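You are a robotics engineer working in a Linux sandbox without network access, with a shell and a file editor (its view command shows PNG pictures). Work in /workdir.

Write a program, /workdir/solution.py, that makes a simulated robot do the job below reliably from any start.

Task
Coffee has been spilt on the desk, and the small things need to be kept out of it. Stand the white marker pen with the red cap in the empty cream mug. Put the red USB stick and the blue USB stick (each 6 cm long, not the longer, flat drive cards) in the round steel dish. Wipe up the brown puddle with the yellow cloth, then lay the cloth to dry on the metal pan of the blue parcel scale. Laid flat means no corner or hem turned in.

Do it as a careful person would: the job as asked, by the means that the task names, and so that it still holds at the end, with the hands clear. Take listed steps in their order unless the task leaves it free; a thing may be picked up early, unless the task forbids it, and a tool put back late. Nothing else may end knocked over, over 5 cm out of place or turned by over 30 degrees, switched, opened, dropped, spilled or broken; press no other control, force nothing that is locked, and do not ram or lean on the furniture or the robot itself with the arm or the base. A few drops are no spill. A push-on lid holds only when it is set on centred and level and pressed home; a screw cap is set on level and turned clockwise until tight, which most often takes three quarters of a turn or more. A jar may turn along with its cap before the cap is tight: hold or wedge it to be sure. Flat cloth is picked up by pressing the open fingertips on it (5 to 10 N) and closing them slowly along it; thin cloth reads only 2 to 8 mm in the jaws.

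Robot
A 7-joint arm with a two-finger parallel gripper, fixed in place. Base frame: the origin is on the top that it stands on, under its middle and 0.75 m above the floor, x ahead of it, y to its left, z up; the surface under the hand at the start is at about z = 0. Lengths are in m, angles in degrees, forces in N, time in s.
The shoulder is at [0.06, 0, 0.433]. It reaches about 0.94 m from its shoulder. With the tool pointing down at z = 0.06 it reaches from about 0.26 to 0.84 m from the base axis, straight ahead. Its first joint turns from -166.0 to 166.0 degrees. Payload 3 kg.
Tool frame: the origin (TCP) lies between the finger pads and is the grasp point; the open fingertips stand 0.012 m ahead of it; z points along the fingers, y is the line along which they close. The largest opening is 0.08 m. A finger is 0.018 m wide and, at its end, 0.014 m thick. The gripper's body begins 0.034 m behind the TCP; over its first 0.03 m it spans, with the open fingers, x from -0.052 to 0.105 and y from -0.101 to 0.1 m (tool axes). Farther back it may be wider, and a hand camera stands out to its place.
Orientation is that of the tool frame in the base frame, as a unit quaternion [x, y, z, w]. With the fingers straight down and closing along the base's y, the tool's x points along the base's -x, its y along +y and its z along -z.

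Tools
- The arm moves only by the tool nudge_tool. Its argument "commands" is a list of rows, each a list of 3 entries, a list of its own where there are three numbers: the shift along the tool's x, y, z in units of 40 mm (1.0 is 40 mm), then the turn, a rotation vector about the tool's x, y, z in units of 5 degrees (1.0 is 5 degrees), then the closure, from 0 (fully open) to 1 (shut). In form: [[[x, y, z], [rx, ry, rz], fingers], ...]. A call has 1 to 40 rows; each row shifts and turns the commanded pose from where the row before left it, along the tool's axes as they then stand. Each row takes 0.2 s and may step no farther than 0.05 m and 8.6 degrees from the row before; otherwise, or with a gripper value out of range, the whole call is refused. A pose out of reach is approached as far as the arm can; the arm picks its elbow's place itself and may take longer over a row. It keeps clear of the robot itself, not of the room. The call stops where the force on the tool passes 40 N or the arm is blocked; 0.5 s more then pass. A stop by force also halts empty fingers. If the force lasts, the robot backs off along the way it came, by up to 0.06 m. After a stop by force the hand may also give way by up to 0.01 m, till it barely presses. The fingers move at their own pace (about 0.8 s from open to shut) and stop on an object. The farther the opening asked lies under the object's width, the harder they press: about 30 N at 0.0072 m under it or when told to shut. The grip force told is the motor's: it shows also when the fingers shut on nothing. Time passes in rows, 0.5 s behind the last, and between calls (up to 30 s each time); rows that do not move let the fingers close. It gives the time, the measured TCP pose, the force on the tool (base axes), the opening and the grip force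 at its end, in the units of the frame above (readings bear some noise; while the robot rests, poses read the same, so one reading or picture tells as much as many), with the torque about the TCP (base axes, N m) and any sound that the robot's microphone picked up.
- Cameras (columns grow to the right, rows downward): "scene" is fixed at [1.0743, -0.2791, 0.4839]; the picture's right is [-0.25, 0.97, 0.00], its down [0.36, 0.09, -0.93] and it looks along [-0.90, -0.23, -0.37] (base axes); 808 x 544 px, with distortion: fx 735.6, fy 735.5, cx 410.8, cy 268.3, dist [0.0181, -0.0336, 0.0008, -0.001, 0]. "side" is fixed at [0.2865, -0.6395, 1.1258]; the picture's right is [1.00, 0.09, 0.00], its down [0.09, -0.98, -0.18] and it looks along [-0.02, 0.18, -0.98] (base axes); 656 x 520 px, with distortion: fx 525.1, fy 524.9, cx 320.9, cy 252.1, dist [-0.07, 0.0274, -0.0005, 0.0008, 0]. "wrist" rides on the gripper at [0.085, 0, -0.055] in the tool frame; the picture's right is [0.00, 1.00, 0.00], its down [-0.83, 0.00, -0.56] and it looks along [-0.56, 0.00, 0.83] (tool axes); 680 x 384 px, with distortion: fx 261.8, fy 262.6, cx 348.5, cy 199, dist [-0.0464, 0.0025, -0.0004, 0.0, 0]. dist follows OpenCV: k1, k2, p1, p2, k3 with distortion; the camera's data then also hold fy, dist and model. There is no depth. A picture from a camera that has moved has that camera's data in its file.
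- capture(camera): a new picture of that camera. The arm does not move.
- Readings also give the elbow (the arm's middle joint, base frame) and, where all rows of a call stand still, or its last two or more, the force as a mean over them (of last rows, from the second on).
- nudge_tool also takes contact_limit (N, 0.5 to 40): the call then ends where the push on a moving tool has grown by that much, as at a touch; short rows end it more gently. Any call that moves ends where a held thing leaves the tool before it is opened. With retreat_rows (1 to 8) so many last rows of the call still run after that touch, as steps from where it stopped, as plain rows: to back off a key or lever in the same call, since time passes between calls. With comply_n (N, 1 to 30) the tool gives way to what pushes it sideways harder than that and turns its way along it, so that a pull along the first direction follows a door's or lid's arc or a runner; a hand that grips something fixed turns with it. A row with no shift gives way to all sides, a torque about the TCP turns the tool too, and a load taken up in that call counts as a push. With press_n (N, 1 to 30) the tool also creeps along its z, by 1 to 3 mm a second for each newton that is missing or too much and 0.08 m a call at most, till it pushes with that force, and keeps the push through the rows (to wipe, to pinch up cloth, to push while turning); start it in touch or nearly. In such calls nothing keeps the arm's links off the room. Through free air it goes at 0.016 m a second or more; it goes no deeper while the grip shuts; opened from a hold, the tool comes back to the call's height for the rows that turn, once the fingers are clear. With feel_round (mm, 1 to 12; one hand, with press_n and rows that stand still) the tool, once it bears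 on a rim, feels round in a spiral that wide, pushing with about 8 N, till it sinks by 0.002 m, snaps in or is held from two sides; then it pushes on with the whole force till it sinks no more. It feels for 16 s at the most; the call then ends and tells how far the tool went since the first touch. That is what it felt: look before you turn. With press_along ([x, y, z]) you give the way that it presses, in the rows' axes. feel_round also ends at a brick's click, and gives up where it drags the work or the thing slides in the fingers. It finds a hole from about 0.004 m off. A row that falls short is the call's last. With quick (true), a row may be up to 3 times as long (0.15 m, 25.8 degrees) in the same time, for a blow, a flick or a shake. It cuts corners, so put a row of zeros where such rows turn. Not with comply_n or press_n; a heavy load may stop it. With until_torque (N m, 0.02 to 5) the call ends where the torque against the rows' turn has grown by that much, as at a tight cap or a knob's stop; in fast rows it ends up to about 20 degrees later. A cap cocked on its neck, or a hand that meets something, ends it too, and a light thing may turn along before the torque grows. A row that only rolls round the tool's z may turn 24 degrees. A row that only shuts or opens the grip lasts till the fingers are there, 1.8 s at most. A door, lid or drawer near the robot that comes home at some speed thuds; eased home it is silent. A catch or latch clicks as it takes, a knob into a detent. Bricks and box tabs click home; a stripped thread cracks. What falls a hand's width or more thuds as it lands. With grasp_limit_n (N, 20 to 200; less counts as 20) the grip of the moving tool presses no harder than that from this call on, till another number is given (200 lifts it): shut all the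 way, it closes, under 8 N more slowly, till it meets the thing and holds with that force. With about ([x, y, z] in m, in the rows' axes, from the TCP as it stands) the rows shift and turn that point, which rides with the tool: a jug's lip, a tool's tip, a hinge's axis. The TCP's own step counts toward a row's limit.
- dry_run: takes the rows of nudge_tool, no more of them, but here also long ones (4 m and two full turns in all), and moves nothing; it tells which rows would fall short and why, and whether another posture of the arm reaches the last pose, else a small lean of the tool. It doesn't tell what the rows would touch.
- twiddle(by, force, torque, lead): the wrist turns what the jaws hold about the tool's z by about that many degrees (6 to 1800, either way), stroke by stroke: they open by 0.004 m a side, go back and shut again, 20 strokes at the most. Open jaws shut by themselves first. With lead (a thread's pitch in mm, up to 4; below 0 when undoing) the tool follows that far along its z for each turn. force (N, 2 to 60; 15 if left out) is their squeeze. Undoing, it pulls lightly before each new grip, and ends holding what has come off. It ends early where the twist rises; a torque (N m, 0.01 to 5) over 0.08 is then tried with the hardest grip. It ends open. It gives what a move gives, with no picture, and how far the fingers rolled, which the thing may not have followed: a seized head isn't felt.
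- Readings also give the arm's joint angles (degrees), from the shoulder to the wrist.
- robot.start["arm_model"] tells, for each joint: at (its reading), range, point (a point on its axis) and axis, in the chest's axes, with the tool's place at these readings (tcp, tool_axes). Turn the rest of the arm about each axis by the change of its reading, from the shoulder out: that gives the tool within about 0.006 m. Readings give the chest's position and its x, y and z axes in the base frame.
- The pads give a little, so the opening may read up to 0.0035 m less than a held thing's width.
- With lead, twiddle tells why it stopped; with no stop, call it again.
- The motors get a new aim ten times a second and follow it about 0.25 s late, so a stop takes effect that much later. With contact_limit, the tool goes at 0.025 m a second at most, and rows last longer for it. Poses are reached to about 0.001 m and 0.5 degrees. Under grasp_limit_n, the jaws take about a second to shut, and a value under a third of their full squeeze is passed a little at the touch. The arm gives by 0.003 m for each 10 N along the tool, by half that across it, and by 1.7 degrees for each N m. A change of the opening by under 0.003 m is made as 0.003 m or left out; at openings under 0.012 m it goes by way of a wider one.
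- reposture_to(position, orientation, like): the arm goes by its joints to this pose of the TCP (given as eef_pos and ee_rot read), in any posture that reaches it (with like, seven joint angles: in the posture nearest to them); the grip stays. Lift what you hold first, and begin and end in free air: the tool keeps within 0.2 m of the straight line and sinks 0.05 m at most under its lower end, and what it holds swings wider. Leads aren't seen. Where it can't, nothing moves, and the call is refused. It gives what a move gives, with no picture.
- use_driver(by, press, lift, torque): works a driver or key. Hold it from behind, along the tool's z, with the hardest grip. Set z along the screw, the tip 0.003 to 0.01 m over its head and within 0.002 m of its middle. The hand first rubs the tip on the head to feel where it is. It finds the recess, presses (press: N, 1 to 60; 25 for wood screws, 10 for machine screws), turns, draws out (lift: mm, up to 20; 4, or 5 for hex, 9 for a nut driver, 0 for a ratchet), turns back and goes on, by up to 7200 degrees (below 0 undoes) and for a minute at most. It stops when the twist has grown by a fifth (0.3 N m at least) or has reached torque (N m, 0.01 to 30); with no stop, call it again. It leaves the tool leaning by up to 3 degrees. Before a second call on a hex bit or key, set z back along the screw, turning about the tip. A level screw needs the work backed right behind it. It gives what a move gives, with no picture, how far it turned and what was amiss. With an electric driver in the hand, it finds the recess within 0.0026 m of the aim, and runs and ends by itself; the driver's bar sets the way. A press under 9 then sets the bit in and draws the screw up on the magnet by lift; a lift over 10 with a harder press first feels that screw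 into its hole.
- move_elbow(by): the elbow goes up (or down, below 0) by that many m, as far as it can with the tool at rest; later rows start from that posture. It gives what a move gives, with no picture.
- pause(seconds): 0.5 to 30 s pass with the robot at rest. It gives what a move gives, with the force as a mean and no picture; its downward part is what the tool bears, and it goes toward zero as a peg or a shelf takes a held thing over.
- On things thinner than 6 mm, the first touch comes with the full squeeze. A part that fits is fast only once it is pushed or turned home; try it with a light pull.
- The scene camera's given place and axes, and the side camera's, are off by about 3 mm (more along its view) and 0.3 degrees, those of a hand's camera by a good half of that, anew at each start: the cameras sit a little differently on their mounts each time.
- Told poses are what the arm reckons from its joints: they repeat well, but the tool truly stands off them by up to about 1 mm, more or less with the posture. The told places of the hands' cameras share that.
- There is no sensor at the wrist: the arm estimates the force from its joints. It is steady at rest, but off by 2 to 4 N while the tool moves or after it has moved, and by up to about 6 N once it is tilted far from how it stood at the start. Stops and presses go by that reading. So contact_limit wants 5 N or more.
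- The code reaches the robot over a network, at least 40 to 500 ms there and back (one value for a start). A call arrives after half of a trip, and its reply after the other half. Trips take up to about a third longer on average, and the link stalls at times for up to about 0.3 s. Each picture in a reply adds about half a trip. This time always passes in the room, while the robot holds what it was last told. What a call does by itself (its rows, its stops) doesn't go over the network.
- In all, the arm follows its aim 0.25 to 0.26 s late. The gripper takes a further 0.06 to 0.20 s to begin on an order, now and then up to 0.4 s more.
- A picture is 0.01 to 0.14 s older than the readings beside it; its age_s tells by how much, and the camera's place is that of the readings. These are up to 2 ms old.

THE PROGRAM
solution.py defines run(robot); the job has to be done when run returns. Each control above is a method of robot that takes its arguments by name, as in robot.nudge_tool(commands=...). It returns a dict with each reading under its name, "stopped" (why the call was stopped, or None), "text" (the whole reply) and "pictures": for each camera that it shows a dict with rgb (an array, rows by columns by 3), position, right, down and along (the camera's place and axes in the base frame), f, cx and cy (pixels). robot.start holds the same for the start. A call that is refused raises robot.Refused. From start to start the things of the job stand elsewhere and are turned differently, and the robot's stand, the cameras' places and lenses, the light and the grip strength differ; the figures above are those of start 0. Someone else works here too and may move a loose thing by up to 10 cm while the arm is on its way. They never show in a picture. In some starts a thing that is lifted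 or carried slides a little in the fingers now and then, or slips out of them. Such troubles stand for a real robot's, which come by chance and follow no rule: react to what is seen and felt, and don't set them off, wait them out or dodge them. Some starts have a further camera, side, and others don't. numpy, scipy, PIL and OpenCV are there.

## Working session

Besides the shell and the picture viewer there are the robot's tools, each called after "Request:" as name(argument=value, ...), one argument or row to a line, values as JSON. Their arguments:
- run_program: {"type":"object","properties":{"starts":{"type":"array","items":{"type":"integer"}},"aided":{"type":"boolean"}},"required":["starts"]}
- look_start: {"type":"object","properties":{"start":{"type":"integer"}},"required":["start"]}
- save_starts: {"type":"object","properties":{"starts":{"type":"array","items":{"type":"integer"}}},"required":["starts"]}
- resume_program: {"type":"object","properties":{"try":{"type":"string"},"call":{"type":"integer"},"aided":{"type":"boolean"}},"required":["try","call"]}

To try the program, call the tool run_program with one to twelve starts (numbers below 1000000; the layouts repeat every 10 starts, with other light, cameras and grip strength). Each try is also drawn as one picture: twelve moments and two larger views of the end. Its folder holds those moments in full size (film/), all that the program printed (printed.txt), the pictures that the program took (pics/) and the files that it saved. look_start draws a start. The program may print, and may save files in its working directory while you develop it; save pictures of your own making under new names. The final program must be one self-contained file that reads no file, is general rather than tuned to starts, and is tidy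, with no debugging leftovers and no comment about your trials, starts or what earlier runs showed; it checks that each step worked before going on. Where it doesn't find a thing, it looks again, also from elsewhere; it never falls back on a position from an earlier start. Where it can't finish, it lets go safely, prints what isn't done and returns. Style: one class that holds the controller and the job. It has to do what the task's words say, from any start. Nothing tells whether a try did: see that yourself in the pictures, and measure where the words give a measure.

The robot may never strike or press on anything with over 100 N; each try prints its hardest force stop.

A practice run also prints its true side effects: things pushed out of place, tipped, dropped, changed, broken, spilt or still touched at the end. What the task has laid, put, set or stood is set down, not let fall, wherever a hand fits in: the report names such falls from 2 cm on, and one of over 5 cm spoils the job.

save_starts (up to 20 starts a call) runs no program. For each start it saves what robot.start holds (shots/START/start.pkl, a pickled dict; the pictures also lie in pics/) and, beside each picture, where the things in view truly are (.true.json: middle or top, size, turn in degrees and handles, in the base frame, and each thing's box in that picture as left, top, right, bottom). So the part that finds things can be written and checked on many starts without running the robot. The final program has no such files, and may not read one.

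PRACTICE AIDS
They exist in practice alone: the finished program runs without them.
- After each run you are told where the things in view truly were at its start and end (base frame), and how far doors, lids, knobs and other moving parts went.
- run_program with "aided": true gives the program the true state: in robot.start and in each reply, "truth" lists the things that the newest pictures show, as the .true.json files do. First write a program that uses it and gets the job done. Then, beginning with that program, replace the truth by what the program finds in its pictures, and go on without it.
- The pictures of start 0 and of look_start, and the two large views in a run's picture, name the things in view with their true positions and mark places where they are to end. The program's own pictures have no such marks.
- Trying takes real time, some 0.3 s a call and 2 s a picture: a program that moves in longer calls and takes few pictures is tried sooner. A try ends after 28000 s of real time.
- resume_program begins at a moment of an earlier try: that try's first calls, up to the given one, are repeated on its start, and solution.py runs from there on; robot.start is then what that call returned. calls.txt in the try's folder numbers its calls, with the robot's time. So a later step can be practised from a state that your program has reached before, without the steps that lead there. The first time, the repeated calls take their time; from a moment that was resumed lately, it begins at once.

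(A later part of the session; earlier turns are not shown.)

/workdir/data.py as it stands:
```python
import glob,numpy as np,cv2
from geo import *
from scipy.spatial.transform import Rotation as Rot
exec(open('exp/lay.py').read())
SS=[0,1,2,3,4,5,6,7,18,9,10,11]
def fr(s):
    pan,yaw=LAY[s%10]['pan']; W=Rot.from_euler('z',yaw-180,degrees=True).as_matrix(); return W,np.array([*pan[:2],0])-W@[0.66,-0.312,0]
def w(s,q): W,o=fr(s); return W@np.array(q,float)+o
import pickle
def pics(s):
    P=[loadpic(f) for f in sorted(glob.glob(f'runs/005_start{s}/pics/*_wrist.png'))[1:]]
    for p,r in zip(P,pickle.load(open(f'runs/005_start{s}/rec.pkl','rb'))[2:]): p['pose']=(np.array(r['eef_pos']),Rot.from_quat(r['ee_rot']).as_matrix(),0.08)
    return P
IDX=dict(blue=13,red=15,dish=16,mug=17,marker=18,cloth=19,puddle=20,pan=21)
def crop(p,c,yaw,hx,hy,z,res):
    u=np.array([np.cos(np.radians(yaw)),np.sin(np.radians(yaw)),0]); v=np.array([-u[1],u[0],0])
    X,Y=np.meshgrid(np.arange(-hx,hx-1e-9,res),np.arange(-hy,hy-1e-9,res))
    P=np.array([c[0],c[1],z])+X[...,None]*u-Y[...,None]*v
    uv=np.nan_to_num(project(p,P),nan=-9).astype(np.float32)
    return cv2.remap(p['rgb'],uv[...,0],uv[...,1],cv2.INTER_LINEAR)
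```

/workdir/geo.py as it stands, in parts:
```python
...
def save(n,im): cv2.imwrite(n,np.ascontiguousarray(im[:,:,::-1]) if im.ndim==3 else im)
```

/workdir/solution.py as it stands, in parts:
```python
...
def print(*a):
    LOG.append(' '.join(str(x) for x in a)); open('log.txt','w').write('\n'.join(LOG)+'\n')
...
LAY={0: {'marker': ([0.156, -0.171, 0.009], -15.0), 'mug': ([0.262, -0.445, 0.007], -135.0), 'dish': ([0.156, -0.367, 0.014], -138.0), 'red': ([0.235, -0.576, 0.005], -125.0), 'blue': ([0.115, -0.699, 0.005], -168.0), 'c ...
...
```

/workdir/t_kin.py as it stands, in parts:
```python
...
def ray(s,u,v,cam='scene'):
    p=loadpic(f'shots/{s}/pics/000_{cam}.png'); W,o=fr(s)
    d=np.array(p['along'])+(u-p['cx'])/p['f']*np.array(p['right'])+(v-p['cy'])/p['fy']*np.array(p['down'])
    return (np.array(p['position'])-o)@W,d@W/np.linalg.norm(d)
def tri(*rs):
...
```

View /workdir/v/a.png

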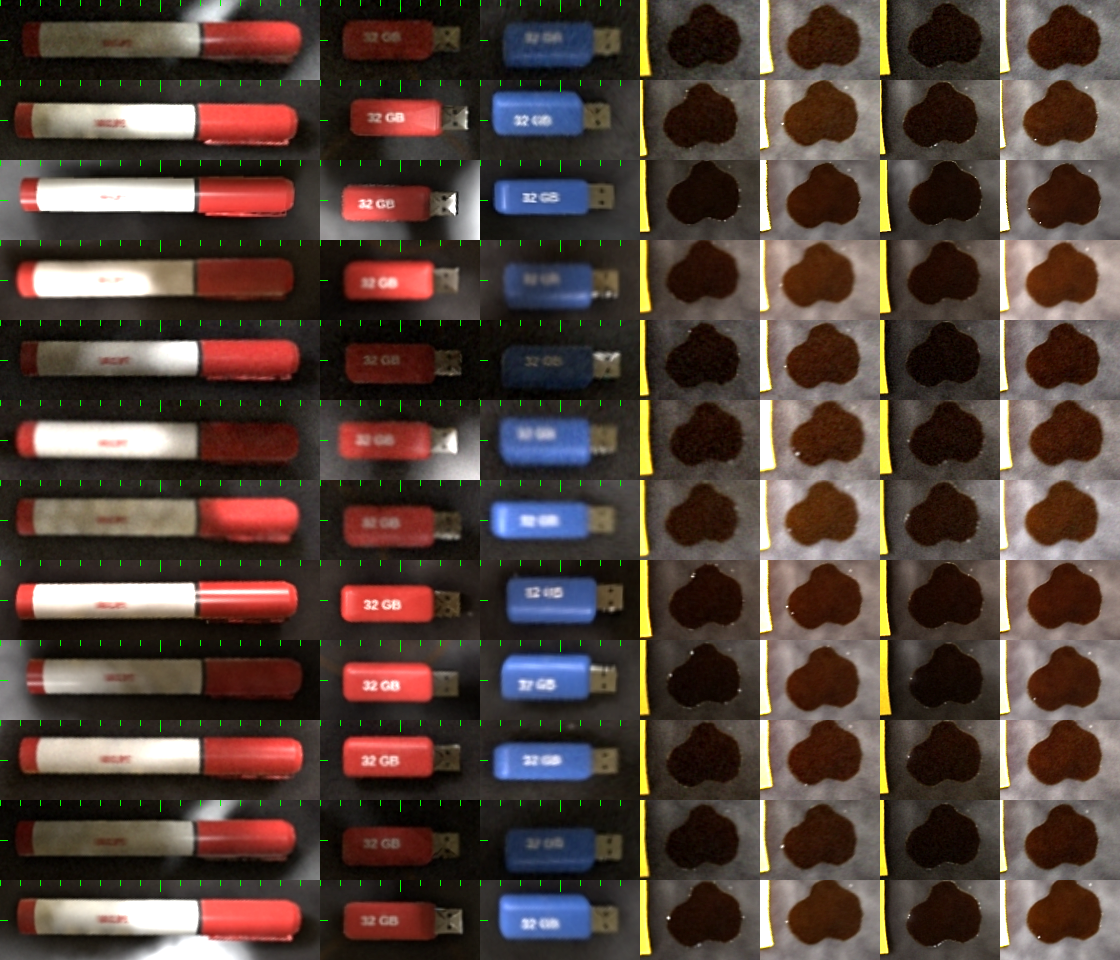

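```bash
cd /workdir
mkdir -p src; cat > src/a_head.py <<'E'
"""Clear a marker and two USB sticks off a desk, wipe up a puddle and lay the cloth on a scale.

Things are found with the hand's camera, in pictures redrawn as seen from straight above at the
height of the feature that is sought. Grasps are chosen for their clearance from what the camera
has seen, and every step is checked by sight or by feel before the next one begins.
Lengths are in m and angles in degrees, in the robot's base frame unless said otherwise.
"""
from types import SimpleNamespace as Record

import cv2
import numpy as np
from scipy import ndimage
from scipy.signal import fftconvolve
from scipy.spatial import cKDTree
from scipy.spatial.transform import Rotation

UP = np.array([0.0, 0.0, 1.0])

# The things of the job.
MARKER_LENGTH, MARKER_RADIUS = 0.135, 0.009
MARKER_CAP_AT, MARKER_PLUG_AT = 0.044, -0.064    # middles of its two red parts, from its middle
STICK_BODY, STICK_HEIGHT = (0.045, 0.018), 0.009
MUG_RADIUS, MUG_RIM, MUG_FLOOR = 0.039, 0.095, 0.007
DISH_RADIUS, DISH_RIM = 0.073, 0.042
PAN_SIZE, PAN_TOP = (0.160, 0.166), 0.032         # towards the scale's panel, and across
PANEL_DEPTH, PANEL_TOP = 0.047, 0.022
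CLOTH_SIDE, CLOTH_THICK = 0.157, 0.004

# The robot.
FULL_GAP = 0.08
FINGERTIP = 0.012                                 # how far the fingertips stand ahead of the TCP
STAND = Record(front=0.15, back=-0.25, side=0.215, top=0.10)


# ---------------------------------------------------------------------------------- geometry

def unit(angle):
    """The level unit vector with this heading."""
    return np.array([np.cos(np.radians(angle)), np.sin(np.radians(angle)), 0.0])


def heading(vector):
    return float(np.degrees(np.arctan2(vector[1], vector[0])))


def wrap(angle, period=360.0):
    return (angle + period / 2) % period - period / 2


def at_height(point, z):
    return np.array([point[0], point[1], z], float)


def apart(a, b):
    """The level distance between two points."""
    return float(np.hypot(a[0] - b[0], a[1] - b[1]))

E
cat > src/b_vision.py <<'E'

# ---------------------------------------------------------------------------------- pictures

def project(picture, points):
    """Pixel columns and rows of points; far outside the picture for those out of view."""
    rays = np.asarray(points, float) - picture["position"]
    depth = rays @ picture["along"]
    ahead = depth > 1e-3
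    depth = np.where(ahead, depth, 1.0)
    x, y = rays @ picture["right"] / depth, rays @ picture["down"] / depth
    k1, k2, p1, p2, k3 = picture.get("dist", (0.0,) * 5)
    r2 = x * x + y * y
    gain = 1 + r2 * (k1 + r2 * (k2 + r2 * k3))
    u = picture["f"] * (x * gain + 2 * p1 * x * y + p2 * (r2 + 2 * x * x))
    v = picture.get("fy", picture["f"]) * (y * gain + p1 * (r2 + 2 * y * y) + 2 * p2 * x * y)
    pixels = np.stack([u + picture["cx"], v + picture["cy"]], axis=-1)
    return np.where((ahead & (r2 < 4.0))[..., None], pixels, -1e4)


def finger_mask(picture, position, rotation, gap):
    """The pixels of a hand picture that the fingers hide."""
    mask = np.zeros(picture["rgb"].shape[:2], np.uint8)
    sections = [(0.015, -0.002, 0.017, 0.012), (-0.008, -0.002, 0.018, 0.012),
                (-0.022, 0.004, 0.033, 0.014), (-0.04, 0.004, 0.036, 0.016)]
    for side in (-1, 1):
        for pair in zip(sections, sections[1:]):
            corners = [(x, side * (gap / 2 + y), z) for z, inner, outer, half in pair
                       for x in (-half, half) for y in (inner, outer)]
            pixels = project(picture, position + np.array(corners) @ rotation.T)
            pixels = pixels[pixels[:, 0] > -1e3].astype(np.int32)
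            if len(pixels) > 2:
                cv2.fillConvexPoly(mask, cv2.convexHull(pixels), 1)
    return mask > 0


def grey_gains(pictures):
    """Channel gains that turn the desk, the commonest nearly grey surface, truly grey."""
    pixels = np.concatenate([cv2.blur(p["rgb"].astype(np.float32), (7, 7))[::6, ::6].reshape(-1, 3)
                             for p in pictures])
    high, low = pixels.max(axis=1), pixels.min(axis=1)
    grey = pixels[(low > 20) & (high < 200) & (low > 0.72 * high)]
    if len(grey) < 100:
        return np.ones(3, np.float32)
    return np.median(grey.mean(axis=1, keepdims=True) / grey, axis=0).astype(np.float32)


def square(centre, half, cell):
    """A square grid on the desk: columns run along x, rows along y."""
    return Record(origin=np.asarray(centre[:2], float) - half, cell=cell,
                  size=int(round(2 * half / cell)) + 1)


def grid_point(grid, column, row, z):
    return at_height(grid.origin + grid.cell * np.array([column, row]), z)


def sample(image, grid, points):
    """The values of a grid's image at points."""
    cells = np.rint((np.asarray(points)[..., :2] - grid.origin) / grid.cell).astype(int)
    cells = np.clip(cells, 0, grid.size - 1)
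    return image[cells[..., 1], cells[..., 0]]


def top_view(picture, grid, z):
    """The picture redrawn on the level plane at height z, and the cells that it shows."""
    steps = np.arange(grid.size) * grid.cell
    x, y = np.meshgrid(grid.origin[0] + steps, grid.origin[1] + steps)
    pixels = project(picture, np.stack([x, y, np.full_like(x, z)], axis=-1)).astype(np.float32)
    image = cv2.remap(picture["image"], pixels, None, cv2.INTER_LINEAR,
                      borderMode=cv2.BORDER_REPLICATE)
    shown = cv2.remap(picture["clear"].astype(np.uint8), pixels, None, cv2.INTER_NEAREST)
    return image, shown > 0


def shrink(mask, cells):
    return cv2.erode(mask.astype(np.uint8), disc(cells)) > 0


def grow(mask, cells):
    return cv2.dilate(mask.astype(np.uint8), disc(cells)) > 0


def disc(cells):
    return cv2.getStructuringElement(cv2.MORPH_ELLIPSE, (2 * cells + 1, 2 * cells + 1))


# ---------------------------------------------------------------------------------- colours

def warmth(image):
    """Red level, saturation and hue (0 red, 1 yellow) of the warm colours in an image."""
    red, green, blue = cv2.split(cv2.GaussianBlur(image, (0, 0), 1.0))
    return red, (red - blue) / (red + 6), (green - blue) / np.maximum(red - blue, 1)


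def is_red(image):
    level, saturation, hue = warmth(image)
    return (level > 22) & (saturation > np.interp(level, (60, 200), (0.42, 0.22))) & (hue < 0.24)


def is_blue(image):
    red, green, blue = cv2.split(cv2.GaussianBlur(image, (0, 0), 1.0))
    return (blue - red > 0.3 * (blue + 6)) & (blue - green > 0.52 * (blue - red))


def is_slate(image):
    red, _, blue = cv2.split(cv2.GaussianBlur(image, (0, 0), 1.0))
    return blue - red > 0.07 * (blue + 6)


def is_yellow(image):
    level, saturation, hue = warmth(image)
    least = np.interp(level, (30, 60, 170, 210, 250), (0.62, 0.66, 0.55, 0.38, 0.22))
    return (level > 25) & (saturation > least) & (hue > np.interp(level, (170, 230), (0.56, 0.76)))


def is_brown(image):
    level, saturation, hue = warmth(image)
    return (level < 110) & (saturation > 0.33) & (hue > 0.1) & (hue < 0.52)


def is_beige(image):
    """Cream and beige: the mug, the floor and the walls."""
    _, saturation, hue = warmth(image)
    return (saturation > 0.14) & (hue > 0.4) & (hue < 1.1) & ~is_yellow(image)


def colour_share(pictures, colour, grid, z):
    """For each cell, the share of the pictures showing it that show it in this colour."""
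    votes, count = np.zeros((2, grid.size, grid.size), np.float32)
    for picture in pictures:
        image, shown = top_view(picture, grid, z)
        votes += colour(image) & shown
        count += shown
    return votes / np.maximum(count, 1), count


def blobs(mask, shown, grid, z, least_area):
    """The connected patches of a mask, each with its place, size and direction."""
    labels, _ = ndimage.label(mask & shown)
    inside = shrink(np.pad(shown[1:-1, 1:-1], 1), 2)
    found = []
    for number, box in enumerate(ndimage.find_objects(labels), 1):
        patch = ndimage.binary_fill_holes(labels[box] == number)
        area = patch.sum() * grid.cell ** 2
        if area < max(least_area, 3 * grid.cell ** 2):
            continue
        rows, columns = np.nonzero(patch)
        points = grid.origin + grid.cell * np.c_[columns + box[1].start, rows + box[0].start]
        spread, axes = np.linalg.eigh(np.cov(points.T))
        width, length = np.sqrt(12 * np.maximum(spread, 0))
        found.append(Record(centre=at_height(points.mean(axis=0), z), yaw=heading(axes[:, 1]),
                            length=length, width=width, area=area, points=points,
                            whole=bool(inside[box][patch].all())))
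    return found


def colour_blobs(picture, colour, grid, z, least_area):
    image, shown = top_view(picture, grid, z)
    return blobs(colour(image), shown, grid, z, least_area)


# ---------------------------------------------------------------------------------- outlines

def edge_field(pictures, grid, z):
    """The edges that the pictures agree on at height z, as doubled-angle complex numbers."""
    total = np.zeros((grid.size, grid.size), np.complex64)
    count = np.zeros(total.shape, np.float32)
    for picture in pictures:
        image, shown = top_view(picture, grid, z)
        shown = shrink(shown, 2)
        level = cv2.GaussianBlur(np.log(image + 12), (0, 0), 0.0012 / grid.cell)
        along_y, along_x = np.gradient(level, 1000 * grid.cell, axis=(0, 1))
        doubled = ((along_x + 1j * along_y) ** 2).mean(axis=2)
        total += shown * doubled / (np.abs(doubled) + 0.02 ** 2)
        count += shown
    return total / np.maximum(count, min(2, len(pictures)))


def outline_fit(field, weight, normal):
    """How well an outline, given by its weights and normals, fits at each cell: 1 at best."""
    kernel = weight * np.exp(-2j * normal) / weight.sum()
    return fftconvolve(field, kernel[::-1, ::-1], mode="same").real


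def offsets(reach, cell):
    steps = np.arange(-int(reach / cell) - 3, int(reach / cell) + 4) * cell
    return np.meshgrid(steps, steps)


def ring_fit(field, cell, radii):
    x, y = offsets(max(radii) + 0.003, cell)
    weight = sum(np.exp(-0.5 * ((np.hypot(x, y) - r) / (0.7 * cell)) ** 2) for r in radii)
    return outline_fit(field, weight, np.arctan2(y, x))


def rectangle_fit(field, cell, size, yaw):
    x, y = offsets(np.hypot(*size) / 2, cell)
    cos, sin, _ = unit(yaw)
    ends, sides = abs(cos * x + sin * y) - size[0] / 2, abs(cos * y - sin * x) - size[1] / 2
    weight = np.exp(-0.5 * (np.maximum(ends, sides) / (0.8 * cell)) ** 2)
    return outline_fit(field, weight, np.radians(yaw + 90 * (sides > ends)))


def peak(score, grid, z):
    row, column = np.unravel_index(np.argmax(score), score.shape)
    return Record(centre=grid_point(grid, column, row, z), score=float(score[row, column]))


def local_mean(image, radius, cell):
    kernel = disc(int(radius / cell)).astype(np.float32)
    return cv2.filter2D(image, -1, kernel / kernel.sum())


# ---------------------------------------------------------------------------------- things

def find_mug(pictures, grid):
    """The mug: a rim of the right size at the right height, cream inside; yaw is its handle's."""
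    rim = ring_fit(edge_field(pictures, grid, MUG_RIM - 0.001), grid.cell,
                   (MUG_RADIUS, MUG_RADIUS - 0.0045))
    cream = local_mean(colour_share(pictures, is_beige, grid, MUG_RIM)[0], 0.033, grid.cell)
    mug = peak(rim * np.clip(cream / 0.45, 0, 1), grid, MUG_RIM)
    beside = colour_share(pictures, is_beige, grid, 0.075)[0] ** 2
    edges = edge_field(pictures, grid, 0.075)
    reach = np.arange(0.046, 0.068, 0.002)[:, None]

    def handle_fit(yaw):
        spine, across = mug.centre + reach * unit(yaw), unit(yaw + 90)
        flanks = np.r_[spine + 0.006 * across, spine - 0.006 * across]
        outside = np.r_[spine + 0.018 * across, spine - 0.018 * across]
        sharp = -(sample(edges, grid, flanks).mean() * np.exp(-2j * np.radians(yaw))).real
        return sharp + sample(beside, grid, spine).mean() - sample(beside, grid, outside).mean()

    mug.yaw = max(range(0, 360, 4), key=handle_fit)
    return mug if mug.score > 0.4 else None


def find_dish(pictures, grid):
    """The dish: a rim of the right size at the right height."""
    rim = ring_fit(edge_field(pictures, grid, DISH_RIM - 0.001), grid.cell,
                   (DISH_RADIUS, DISH_RADIUS - 0.004))
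    dish = peak(rim, grid, DISH_RIM)
    return dish if dish.score > 0.3 else None


def find_pan(pictures, grid):
    """The scale's pan; yaw points from its middle to the blue panel."""
    field = edge_field(pictures, grid, PAN_TOP - 0.001)

    def best(yaws, size):
        fits = [(peak(rectangle_fit(field, grid.cell, size, yaw), grid, PAN_TOP), yaw)
                for yaw in yaws]
        return max(fits, key=lambda fit: fit[0].score)

    pan, yaw = best(np.arange(0, 90, 2.5), (np.mean(PAN_SIZE),) * 2)
    slate, _ = colour_share(pictures, is_slate, grid, PANEL_TOP)
    low_edges = edge_field(pictures, grid, PANEL_TOP)

    def panel_fit(side):
        strip = np.array([[pan.centre + out * unit(side) + across * unit(side + 90)
                           for across in np.arange(-0.075, 0.076, 0.003)]
                          for out in PAN_SIZE[0] / 2 + np.arange(0.01, PANEL_DEPTH + 0.004, 0.002)])
        lines = (sample(low_edges, grid, strip) * np.exp(-2j * np.radians(side))).real
        return sample(slate, grid, strip[6:]).mean() + lines[6:].mean()

    yaw = max(yaw + 90.0 * np.arange(4), key=panel_fit)
    pan, pan_yaw = best(yaw + np.arange(-2, 2.1, 0.5), PAN_SIZE)
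    pan.yaw = wrap(pan_yaw)
    return pan if pan.score > 0.4 else None


def find_markers(picture, grid, z=MARKER_RADIUS):
    """Lying markers: a red cap, a pale barrel and a red plug in line; yaw points to the cap."""
    image, shown = top_view(picture, grid, z)
    reds = blobs(is_red(image), shown, grid, z, 25e-6)
    found = []
    for cap in reds:
        if not (0.03 < cap.length < 0.07 and 0.012 < cap.width < 0.036):
            continue
        for plug in reds:
            miss = abs(apart(cap.centre, plug.centre) - (MARKER_CAP_AT - MARKER_PLUG_AT))
            yaw = heading(cap.centre - plug.centre)
            if plug.area > 0.6 * cap.area or miss > 0.011 or abs(wrap(yaw - cap.yaw, 180)) > 25:
                continue
            barrel = plug.centre + np.linspace(0.012, 0.075, 22)[:, None] * unit(yaw)
            pale = np.percentile(sample(image, grid, barrel)[:, 1], 25)
            if pale < min(45, 2 * np.median(sample(image, grid, cap.points)[:, 1])):
                continue
            middle = (cap.centre + plug.centre - (MARKER_CAP_AT + MARKER_PLUG_AT) * unit(yaw)) / 2
            found.append(Record(centre=middle, yaw=yaw, whole=cap.whole and plug.whole,
                                misfit=miss + abs(cap.width - 0.02) + 0.3 / pale))
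    return sorted(found, key=lambda marker: marker.misfit)


def find_sticks(picture, colour, grid, z=STICK_HEIGHT / 2):
    """Patches of a colour that have the size of a USB stick's body, the best fitting first."""
    found = []
    for blob in colour_blobs(picture, colour, grid, z, 300e-6):
        ray = blob.centre - picture["position"]
        smear = 0.7 * STICK_HEIGHT * ray / abs(ray[2])
        long = blob.length - np.hypot(STICK_BODY[0], smear @ unit(blob.yaw))
        wide = blob.width - STICK_BODY[1] - abs(smear @ unit(blob.yaw + 90))
        blob.misfit = abs(long) + abs(wide)
        if -0.011 < long < 0.013 and abs(wide) < 0.008:
            found.append(blob)
    return sorted(found, key=lambda stick: stick.misfit)


def agree(sightings):
    """Merge sightings of the same thing; those seen most often come first."""
    groups = []
    for sighting in sorted(sightings, key=lambda s: s.misfit):
        for group in groups:
            if apart(group[0].centre, sighting.centre) < 0.015:
                group.append(sighting)
                break
        else:
            groups.append([sighting])
    return [group[0] for group in sorted(groups, key=len, reverse=True)]


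def find_cloth(pictures, grid, z=CLOTH_THICK):
    """The yellow patch that is most like the cloth, with its outline and four corners."""
    share, count = colour_share(pictures, is_yellow, grid, z)
    cells = max(1, round(0.003 / grid.cell))
    mask = grow(shrink(shrink(grow(share >= 0.5, cells), cells), cells), cells)
    patches = [patch for patch in blobs(mask, count > 0, grid, z, 0.15 * CLOTH_SIDE ** 2)
               if patch.area < 1.5 * CLOTH_SIDE ** 2]
    if not patches:
        return None
    cloth = min(patches, key=lambda p: abs(p.length - CLOTH_SIDE) + abs(p.width - CLOTH_SIDE))
    hull = cv2.convexHull(cloth.points.astype(np.float32))
    cloth.outline = cv2.approxPolyDP(hull, 0.001, True)[:, 0].astype(float)
    corners = max((cloth.outline[list(four)] for four in combinations(range(len(cloth.outline)), 4)),
                  key=lambda quad: cv2.contourArea(quad.astype(np.float32)), default=None)
    if corners is None:
        return None
    cloth.corners = np.c_[corners, np.full(4, z)]
    cloth.hems = np.roll(cloth.corners, -1, axis=0) - cloth.corners
    cloth.yaw = np.degrees(np.angle(((cloth.hems[:, 0] + 1j * cloth.hems[:, 1]) ** 4).sum())) / 4
    spans = np.r_[np.linalg.norm(cloth.hems, axis=1),
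                  np.linalg.norm(corners[:2] - corners[2:], axis=1) / np.sqrt(2)]
    cloth.spread = min(spans.min() / CLOTH_SIDE, cloth.area / CLOTH_SIDE ** 2)
    return cloth


def find_stains(pictures, grid, least_area):
    """Brown patches on the desk, the largest first."""
    share, count = colour_share(pictures, is_brown, grid, 0.0)
    mask = grow(shrink(share >= 0.5, 1), 1)
    stains = blobs(mask, count >= min(2, len(pictures)), grid, 0.0, least_area)
    return sorted(stains, key=lambda stain: -stain.area)


# ---------------------------------------------------------------------------------- the room

def raised_points(pictures):
    """Points on things that stand above the desk, by stereo from pictures taken side by side."""
    first = pictures[0]
    eye = np.asarray(first["position"], float)
    cell = eye[2] / 170
    grid = square(eye + 0.3 * eye[2] * unit(heading(first["down"])), 300 * cell, cell)

    def detail(picture):
        image, shown = top_view(picture, grid, 0.0)
        level = np.log(image + 12)
        fine = cv2.GaussianBlur(level, (0, 0), 0.8) - cv2.GaussianBlur(level, (0, 0), 3.0)
        return fine * shrink(shown, 4)[..., None]

    def power(a, b):
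        return cv2.blur(cv2.transform(a * b, np.full((1, 3), 1 / 3)), (7, 7))

    reference, *others = [detail(picture) for picture in pictures]
    own = power(reference, reference)
    heights = eye[2] * (1 - 1 / np.arange(0.94, eye[2] / max(eye[2] - 0.15, 0.4 * eye[2]), 0.025))
    match = np.ones((len(heights), grid.size, grid.size), np.float32)
    for picture, other in zip(pictures[1:], others):
        lens = np.asarray(picture["position"], float)
        for layer, z in zip(match, heights):
            near, far = 1 - z / eye[2], lens[2] / (lens[2] - z)
            corner = lens[:2] + far * (eye[:2] + near * (grid.origin - eye[:2]) - lens[:2])
            warp = np.c_[near * far * np.eye(2), (corner - grid.origin) / cell]
            moved = cv2.warpAffine(other, warp, own.shape,
                                   flags=cv2.INTER_LINEAR | cv2.WARP_INVERSE_MAP)
            np.minimum(layer, 2 * power(reference, moved) / (own + power(moved, moved) + 2e-4),
                       out=layer)
    level, best = match.argmax(axis=0), match.max(axis=0)
    rows, columns = np.nonzero((best > 0.72) & (own > 0.04 ** 2) & (heights[level] > 0.014)
                               & ((reference ** 2).mean(axis=2) > 0.6 * own))
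    level = level[rows, columns]
    elsewhere = abs(np.arange(len(heights))[:, None] - level) > 4
    sure = best[rows, columns] > 0.2 + np.where(elsewhere, match[:, rows, columns], 0).max(axis=0)
    z = heights[level][:, None]
    places = eye[:2] + (grid.origin + cell * np.c_[columns, rows] - eye[:2]) * (1 - z / eye[2])
    points = np.c_[places, z][sure]
    if not len(points):
        return points
    return points[cKDTree(points).query_ball_point(points, 0.009, return_length=True) >= 12]


def desk_edges(pictures, grid):
    """The desk's straight edges, each as an outward normal and its offset from the origin."""
    beige, count = colour_share(pictures, is_beige, grid, 0.0)
    beyond = grow(shrink(beige > 0.75, 5), 5)
    desk = grow(shrink((beige < 0.5) & (count > 0), 3), 3)
    rows, columns = np.nonzero(grow(beyond, 1) & grow(desk, 1))
    points = grid.origin + grid.cell * np.c_[columns, rows]
    edges = []
    while len(points) and len(edges) < 4:
        normals = np.array([unit(angle)[:2] for angle in np.arange(0, 180, 0.5)])
        bins = np.rint(points @ normals.T / 0.006).astype(int)
        votes = [np.bincount(column - bins.min()) for column in bins.T]
        best = int(np.argmax([vote.max() for vote in votes]))
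        off_line = abs(bins[:, best] - bins.min() - votes[best].argmax())
        on_line = points[off_line <= 1]
        if len(on_line) * grid.cell < 0.3:
            break
        normal = np.linalg.eigh(np.cov(on_line.T))[1][:, 0]
        if sample(beige, grid, on_line + 0.01 * normal).mean() < 0.5:
            normal = -normal
        offset = float(on_line.mean(axis=0) @ normal)
        top = grid.origin + grid.cell * np.argwhere(desk)[:, ::-1]
        if (top @ normal > offset + 0.02).mean() < 0.15:
            edges.append(Record(normal=at_height(normal, 0.0), offset=offset))
        points = points[off_line > 3]
    return edges

E
sed -i 's/^from types import/from itertools import combinations\nfrom types import/' src/a_head.py
cat > tv.py <<'E'
import time
from data import *
exec(open('src/a_head.py').read()+open('src/b_vision.py').read())
def prep(P):
    g=grey_gains(P[:6])
    for p in P:
        for k in('position','right','down','along'): p[k]=np.array(p[k])
        p['image']=p['rgb']*g; p['clear']=~finger_mask(p,*p['pose']) if 'pose' in p else np.ones(p['rgb'].shape[:2],bool)
    return P
def err(t,T,per=360):
    if t is None: return 'NONE'
    return '%.1f/%s/%s'%(1000*apart(t.centre,T[0]),'%d'%wrap(t.yaw-T[1],per) if hasattr(t,'yaw') else '','%.2f'%t.score if hasattr(t,'score') else '%.3f'%t.misfit if hasattr(t,'misfit') else '')
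if __name__=='__main__':
  for s in SS:
    P=prep(pics(s)); L=LAY[s%10]; t=time.time(); S=P[1:12:3]+P[2:12:6]+P[3:12:6]; G=square(w(s,[.45,-.25,0]),0.55,0.0025)
    pan=(L['pan'][0],L['pan'][1]-90)
    o=['mug',err(find_mug(S,G),L['mug']),err(find_mug([P[17]],square(L['mug'][0],.16,.001)),L['mug']),'dish',err(find_dish(S,G),L['dish']),err(find_dish([P[16]],square(L['dish'][0],.2,.001)),L['dish']),'pan',err(find_pan(S,G),pan),err(find_pan([P[21]],square(pan[0],.2,.0015)),pan)]
    for n,f,per in(('marker',lambda p,g:find_markers(p,g),360),('red',lambda p,g:find_sticks(p,is_red,g),180),('blue',lambda p,g:find_sticks(p,is_blue,g),180)):
        al=[m for p in S for m in f(p,G)]; A=agree(al); c=f(P[IDX[n]],square(L[n][0],.18,.001))
        o+=['\n    ' if n=='marker' else '',n,len(al),[err(a,L[n],per) for a in A],[err(a,L[n],per) for a in c]]
    c=find_cloth(S,G); c2=find_cloth([P[19]],square(c.centre,.2,.001)); st=find_stains(S,G,1e-4)
    print(s,*o,'\n     cloth %.1f %.2f %.1f %.2f'%(1000*apart(c.centre,L['cloth'][0]),c.spread,1000*apart(c2.centre,L['cloth'][0]),c2.spread),'stain',[(round(1000*apart(x.centre,w(s,[.735,-.093,0]))),round(x.area*1e4)) for x in st[:4]],'t%.0f'%(time.time()-t))
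E
python3 tv.py | tr -d "'"
```

```text
0 mug 0.5/-121/0.74 2.2/39/0.76 dish 1.4//0.62 1.4//0.83 pan 4.7/0/0.50 2.8/0/0.79 
     marker 2 [0.4/0/0.004] []  red 10 [4.0/0/0.001, 395.5/-69/0.002, 460.2/-17/0.014] [5.9/0/0.000]  blue 6 [4.9/2/0.003, 278.0/-57/0.005, 309.9/-41/0.009] [5.5/2/0.002] 
     cloth 3.8 0.94 3.8 0.97 stain [(5, 32), (727, 17)] t3
1 mug 2.5/-21/0.68 2.2/3/0.74 dish 2.5//0.62 4.1//0.70 pan 5.8/0/0.52 3.5/0/0.63 
     marker 2 [6.8/0/0.006] [2.8/-1/0.010]  red 12 [4.2/3/0.002, 411.9/29/0.005, 410.1/-50/0.009] [3.8/0/0.003]  blue 7 [11.8/1/0.004, 295.2/-3/0.007] [11.3/0/0.003] 
     cloth 4.4 0.94 2.7 0.98 stain [(4, 34), (608, 2)] t2
2 mug 4.8/1/0.60 2.0/-87/0.81 dish 4.4//0.58 1.4//0.82 pan 2.4/0/0.59 1.4/0/0.79 
     marker 4 [2.0/0/0.005] [2.5/0/0.003]  red 10 [8.0/0/0.001, 122.0/-60/0.004, 545.9/-63/0.007] [8.2/0/0.001, 124.2/-57/0.008]  blue 5 [8.2/0/0.001, 363.0/49/0.010] [8.4/0/0.004] 
     cloth 0.4 0.94 1.9 0.95 stain [(6, 33)] t2
3 mug 3.0/2/0.66 1.0/2/0.84 dish 6.3//0.56 1.0//0.78 pan 4.8/0/0.52 1.4/0/0.80 
     marker 4 [1.9/0/0.005] [3.4/0/0.004]  red 13 [6.3/0/0.001, 412.0/-87/0.001, 488.0/-30/0.017] [6.5/1/0.002]  blue 8 [4.2/5/0.002, 232.6/-46/0.008] [5.7/-1/0.001] 
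     cloth 1.0 0.96 2.4 0.97 stain [(5, 34)] t2
4 mug 1.5/11/0.72 1.4/11/0.78 dish 0.0//0.61 2.2//0.77 pan 3.9/0/0.57 2.8/0/0.77 
     marker 1 [1.8/0/0.007] [0.8/0/0.011]  red 13 [4.7/0/0.002, 329.9/-34/0.003, 441.3/61/0.009] [6.2/0/0.001]  blue 8 [6.8/1/0.003, 257.1/-70/0.010, 262.9/-75/0.013] [6.4/0/0.005] 
     cloth 2.0 0.94 0.7 0.97 stain [(4, 32), (696, 1)] t2
5 mug 0.8/5/0.69 2.2/-3/0.65 dish 2.3//0.60 2.0//0.70 pan 3.4/0/0.54 2.7/0/0.61 
     marker 4 [1.1/0/0.004] [2.0/0/0.007]  red 9 [145.7/-30/0.002, 7.8/0/0.002, 549.1/-75/0.006] [8.7/0/0.002]  blue 4 [7.4/0/0.007, 360.8/-18/0.008, 337.0/-23/0.008] [8.4/-2/0.004] 
     cloth 2.5 0.96 4.1 0.98 stain [(8, 33), (691, 1)] t2
6 mug 2.6/1/0.60 0.0/-79/0.75 dish 0.7//0.63 2.8//0.73 pan 3.2/0/0.61 2.1/0/0.60 
     marker 4 [3.7/0/0.007] [2.1/0/0.012]  red 13 [5.7/-1/0.004, 335.6/-10/0.006, 391.3/49/0.008] [6.6/-1/0.003]  blue 3 [5.2/-9/0.008] [9.4/0/0.006] 
     cloth 1.8 0.95 0.7 0.98 stain [(5, 32)] t2
7 mug 3.4/8/0.70 2.2/-104/0.71 dish 2.7//0.56 3.6//0.75 pan 7.0/0/0.52 4.5/0/0.57 
     marker 5 [1.5/0/0.005] [1.9/0/0.008]  red 13 [6.5/0/0.002, 383.2/-77/0.003, 378.6/-66/0.006] [6.1/0/0.005]  blue 4 [4.4/5/0.005, 403.1/-26/0.005, 384.5/-35/0.012] [4.9/0/0.003] 
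     cloth 4.5 0.96 4.4 0.98 stain [(6, 33), (695, 1)] t2
18 mug 2.5/14/0.67 1.0/6/0.77 dish 3.5//0.61 2.2//0.81 pan 2.5/0/0.62 3.5/0/0.77 
     marker 4 [1.9/0/0.005] [3.0/2/0.008, 3.4/-2/0.009]  red 11 [8.2/0/0.001, 302.4/58/0.002, 439.0/70/0.007] [6.4/-1/0.002]  blue 1 [9.9/12/0.006] [8.2/2/0.003] 
     cloth 2.6 0.94 2.2 0.96 stain [(3, 33)] t2
9 mug 1.4/-9/0.72 1.0/-1/0.64 dish 0.0//0.61 1.0//0.70 pan 5.5/0/0.41 0.7/0/0.52 
     marker 4 [4.3/0/0.005] [2.7/-1/0.009]  red 13 [12.1/2/0.005, 421.2/60/0.002, 341.8/51/0.010] [6.6/0/0.003]  blue 1 [6.1/-2/0.011] [7.4/0/0.007] 
     cloth 1.2 0.97 1.3 0.99 stain [(6, 34), (695, 1)] t2
10 mug 2.2/-117/0.73 2.2/43/0.76 dish 1.2//0.65 3.2//0.80 pan 7.2/1/0.50 3.5/0/0.77 
     marker 2 [4.1/0/0.004] []  red 10 [5.2/-1/0.000, 398.3/-69/0.001, 462.4/-16/0.016] [6.1/0/0.002]  blue 6 [5.6/1/0.003, 275.7/-54/0.001, 308.0/-40/0.012] [5.8/2/0.001] 
     cloth 5.7 0.93 3.5 0.97 stain [(1, 33), (731, 18)] t2
11 mug 1.1/-17/0.69 0.0/-1/0.78 dish 2.5//0.63 1.0//0.70 pan 3.0/0/0.47 3.6/0/0.61 
     marker 2 [4.6/0/0.005] [1.3/0/0.009]  red 12 [5.2/0/0.001, 413.2/30/0.005, 408.2/-54/0.007] [7.0/-1/0.002]  blue 7 [6.7/-14/0.004, 296.8/0/0.011] [7.3/-1/0.004] 
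     cloth 0.4 0.97 1.4 0.99 stain [(7, 35)] t2
```

```bash
cd /workdir; cat > ts.py <<'E'
from tv import *
ims=[]
for s in SS:
    P=prep(pics(s)); W,o=fr(s); t=time.time()
    pts=np.vstack([raised_points([P[i+1],P[i],P[i+2]]) for i in (0,3,6,9,12)]); t=time.time()-t
    q=(pts-o)@W; im=np.zeros((330,370,3),np.uint8)
    f=lambda x,y:(int((x+0.05)/0.0025),int((0.12-y)/0.0025))
    for x,y,z in q[np.argsort(q[:,2])]:
        c=cv2.applyColorMap(np.uint8([[min(255,z/0.15*255)]]),cv2.COLORMAP_JET)[0,0][::-1]; cv2.circle(im,f(x,y),1,c.tolist(),-1)
    S=P[1:12:3]+P[2:12:6]+P[3:12:6]; E=desk_edges(S,square(w(s,[.45,-.25,0]),0.55,0.003)); out=[]
    for e in E:
        n=e.normal@W; p=(e.normal*e.offset-o)@W; d=np.array([-n[1],n[0],0]); cv2.line(im,f(*(p-2*d)[:2]),f(*(p+2*d)[:2]),(255,255,255)); out.append((round(heading(n),1),round(float(n@(p-[.5,-.3,0])),3)))
    print(s,len(pts),'%.1f'%t,out); cv2.putText(im,str(s),(3,12),0,.5,(0,255,0)); ims.append(im)
save('v/a.png',np.vstack([np.hstack(ims[i:i+4]) for i in (0,4,8)]))
E
python3 ts.py
```

```text
0 25607 2.4 [(89.5, 0.4), (-0.7, 0.305)]
1 24683 2.5 [(89.9, 0.403), (-0.3, 0.302)]
2 24257 2.2 [(89.9, 0.402)]
3 19969 2.1 [(90.3, 0.403)]
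4 20175 1.9 [(89.8, 0.401), (-0.7, 0.304)]
5 21179 2.3 [(89.8, 0.403), (-0.8, 0.31)]
6 21407 2.1 [(90.0, 0.403), (-89.2, 0.333)]
7 20150 2.6 [(89.9, 0.401), (-0.6, 0.309)]
18 17224 2.8 [(89.7, 0.399), (-0.1, 0.303)]
9 21016 2.5 [(89.9, 0.404), (0.0, 0.307)]
10 25900 2.2 [(89.7, 0.399)]
11 24311 2.4 [(89.9, 0.405), (-0.4, 0.308)]
```

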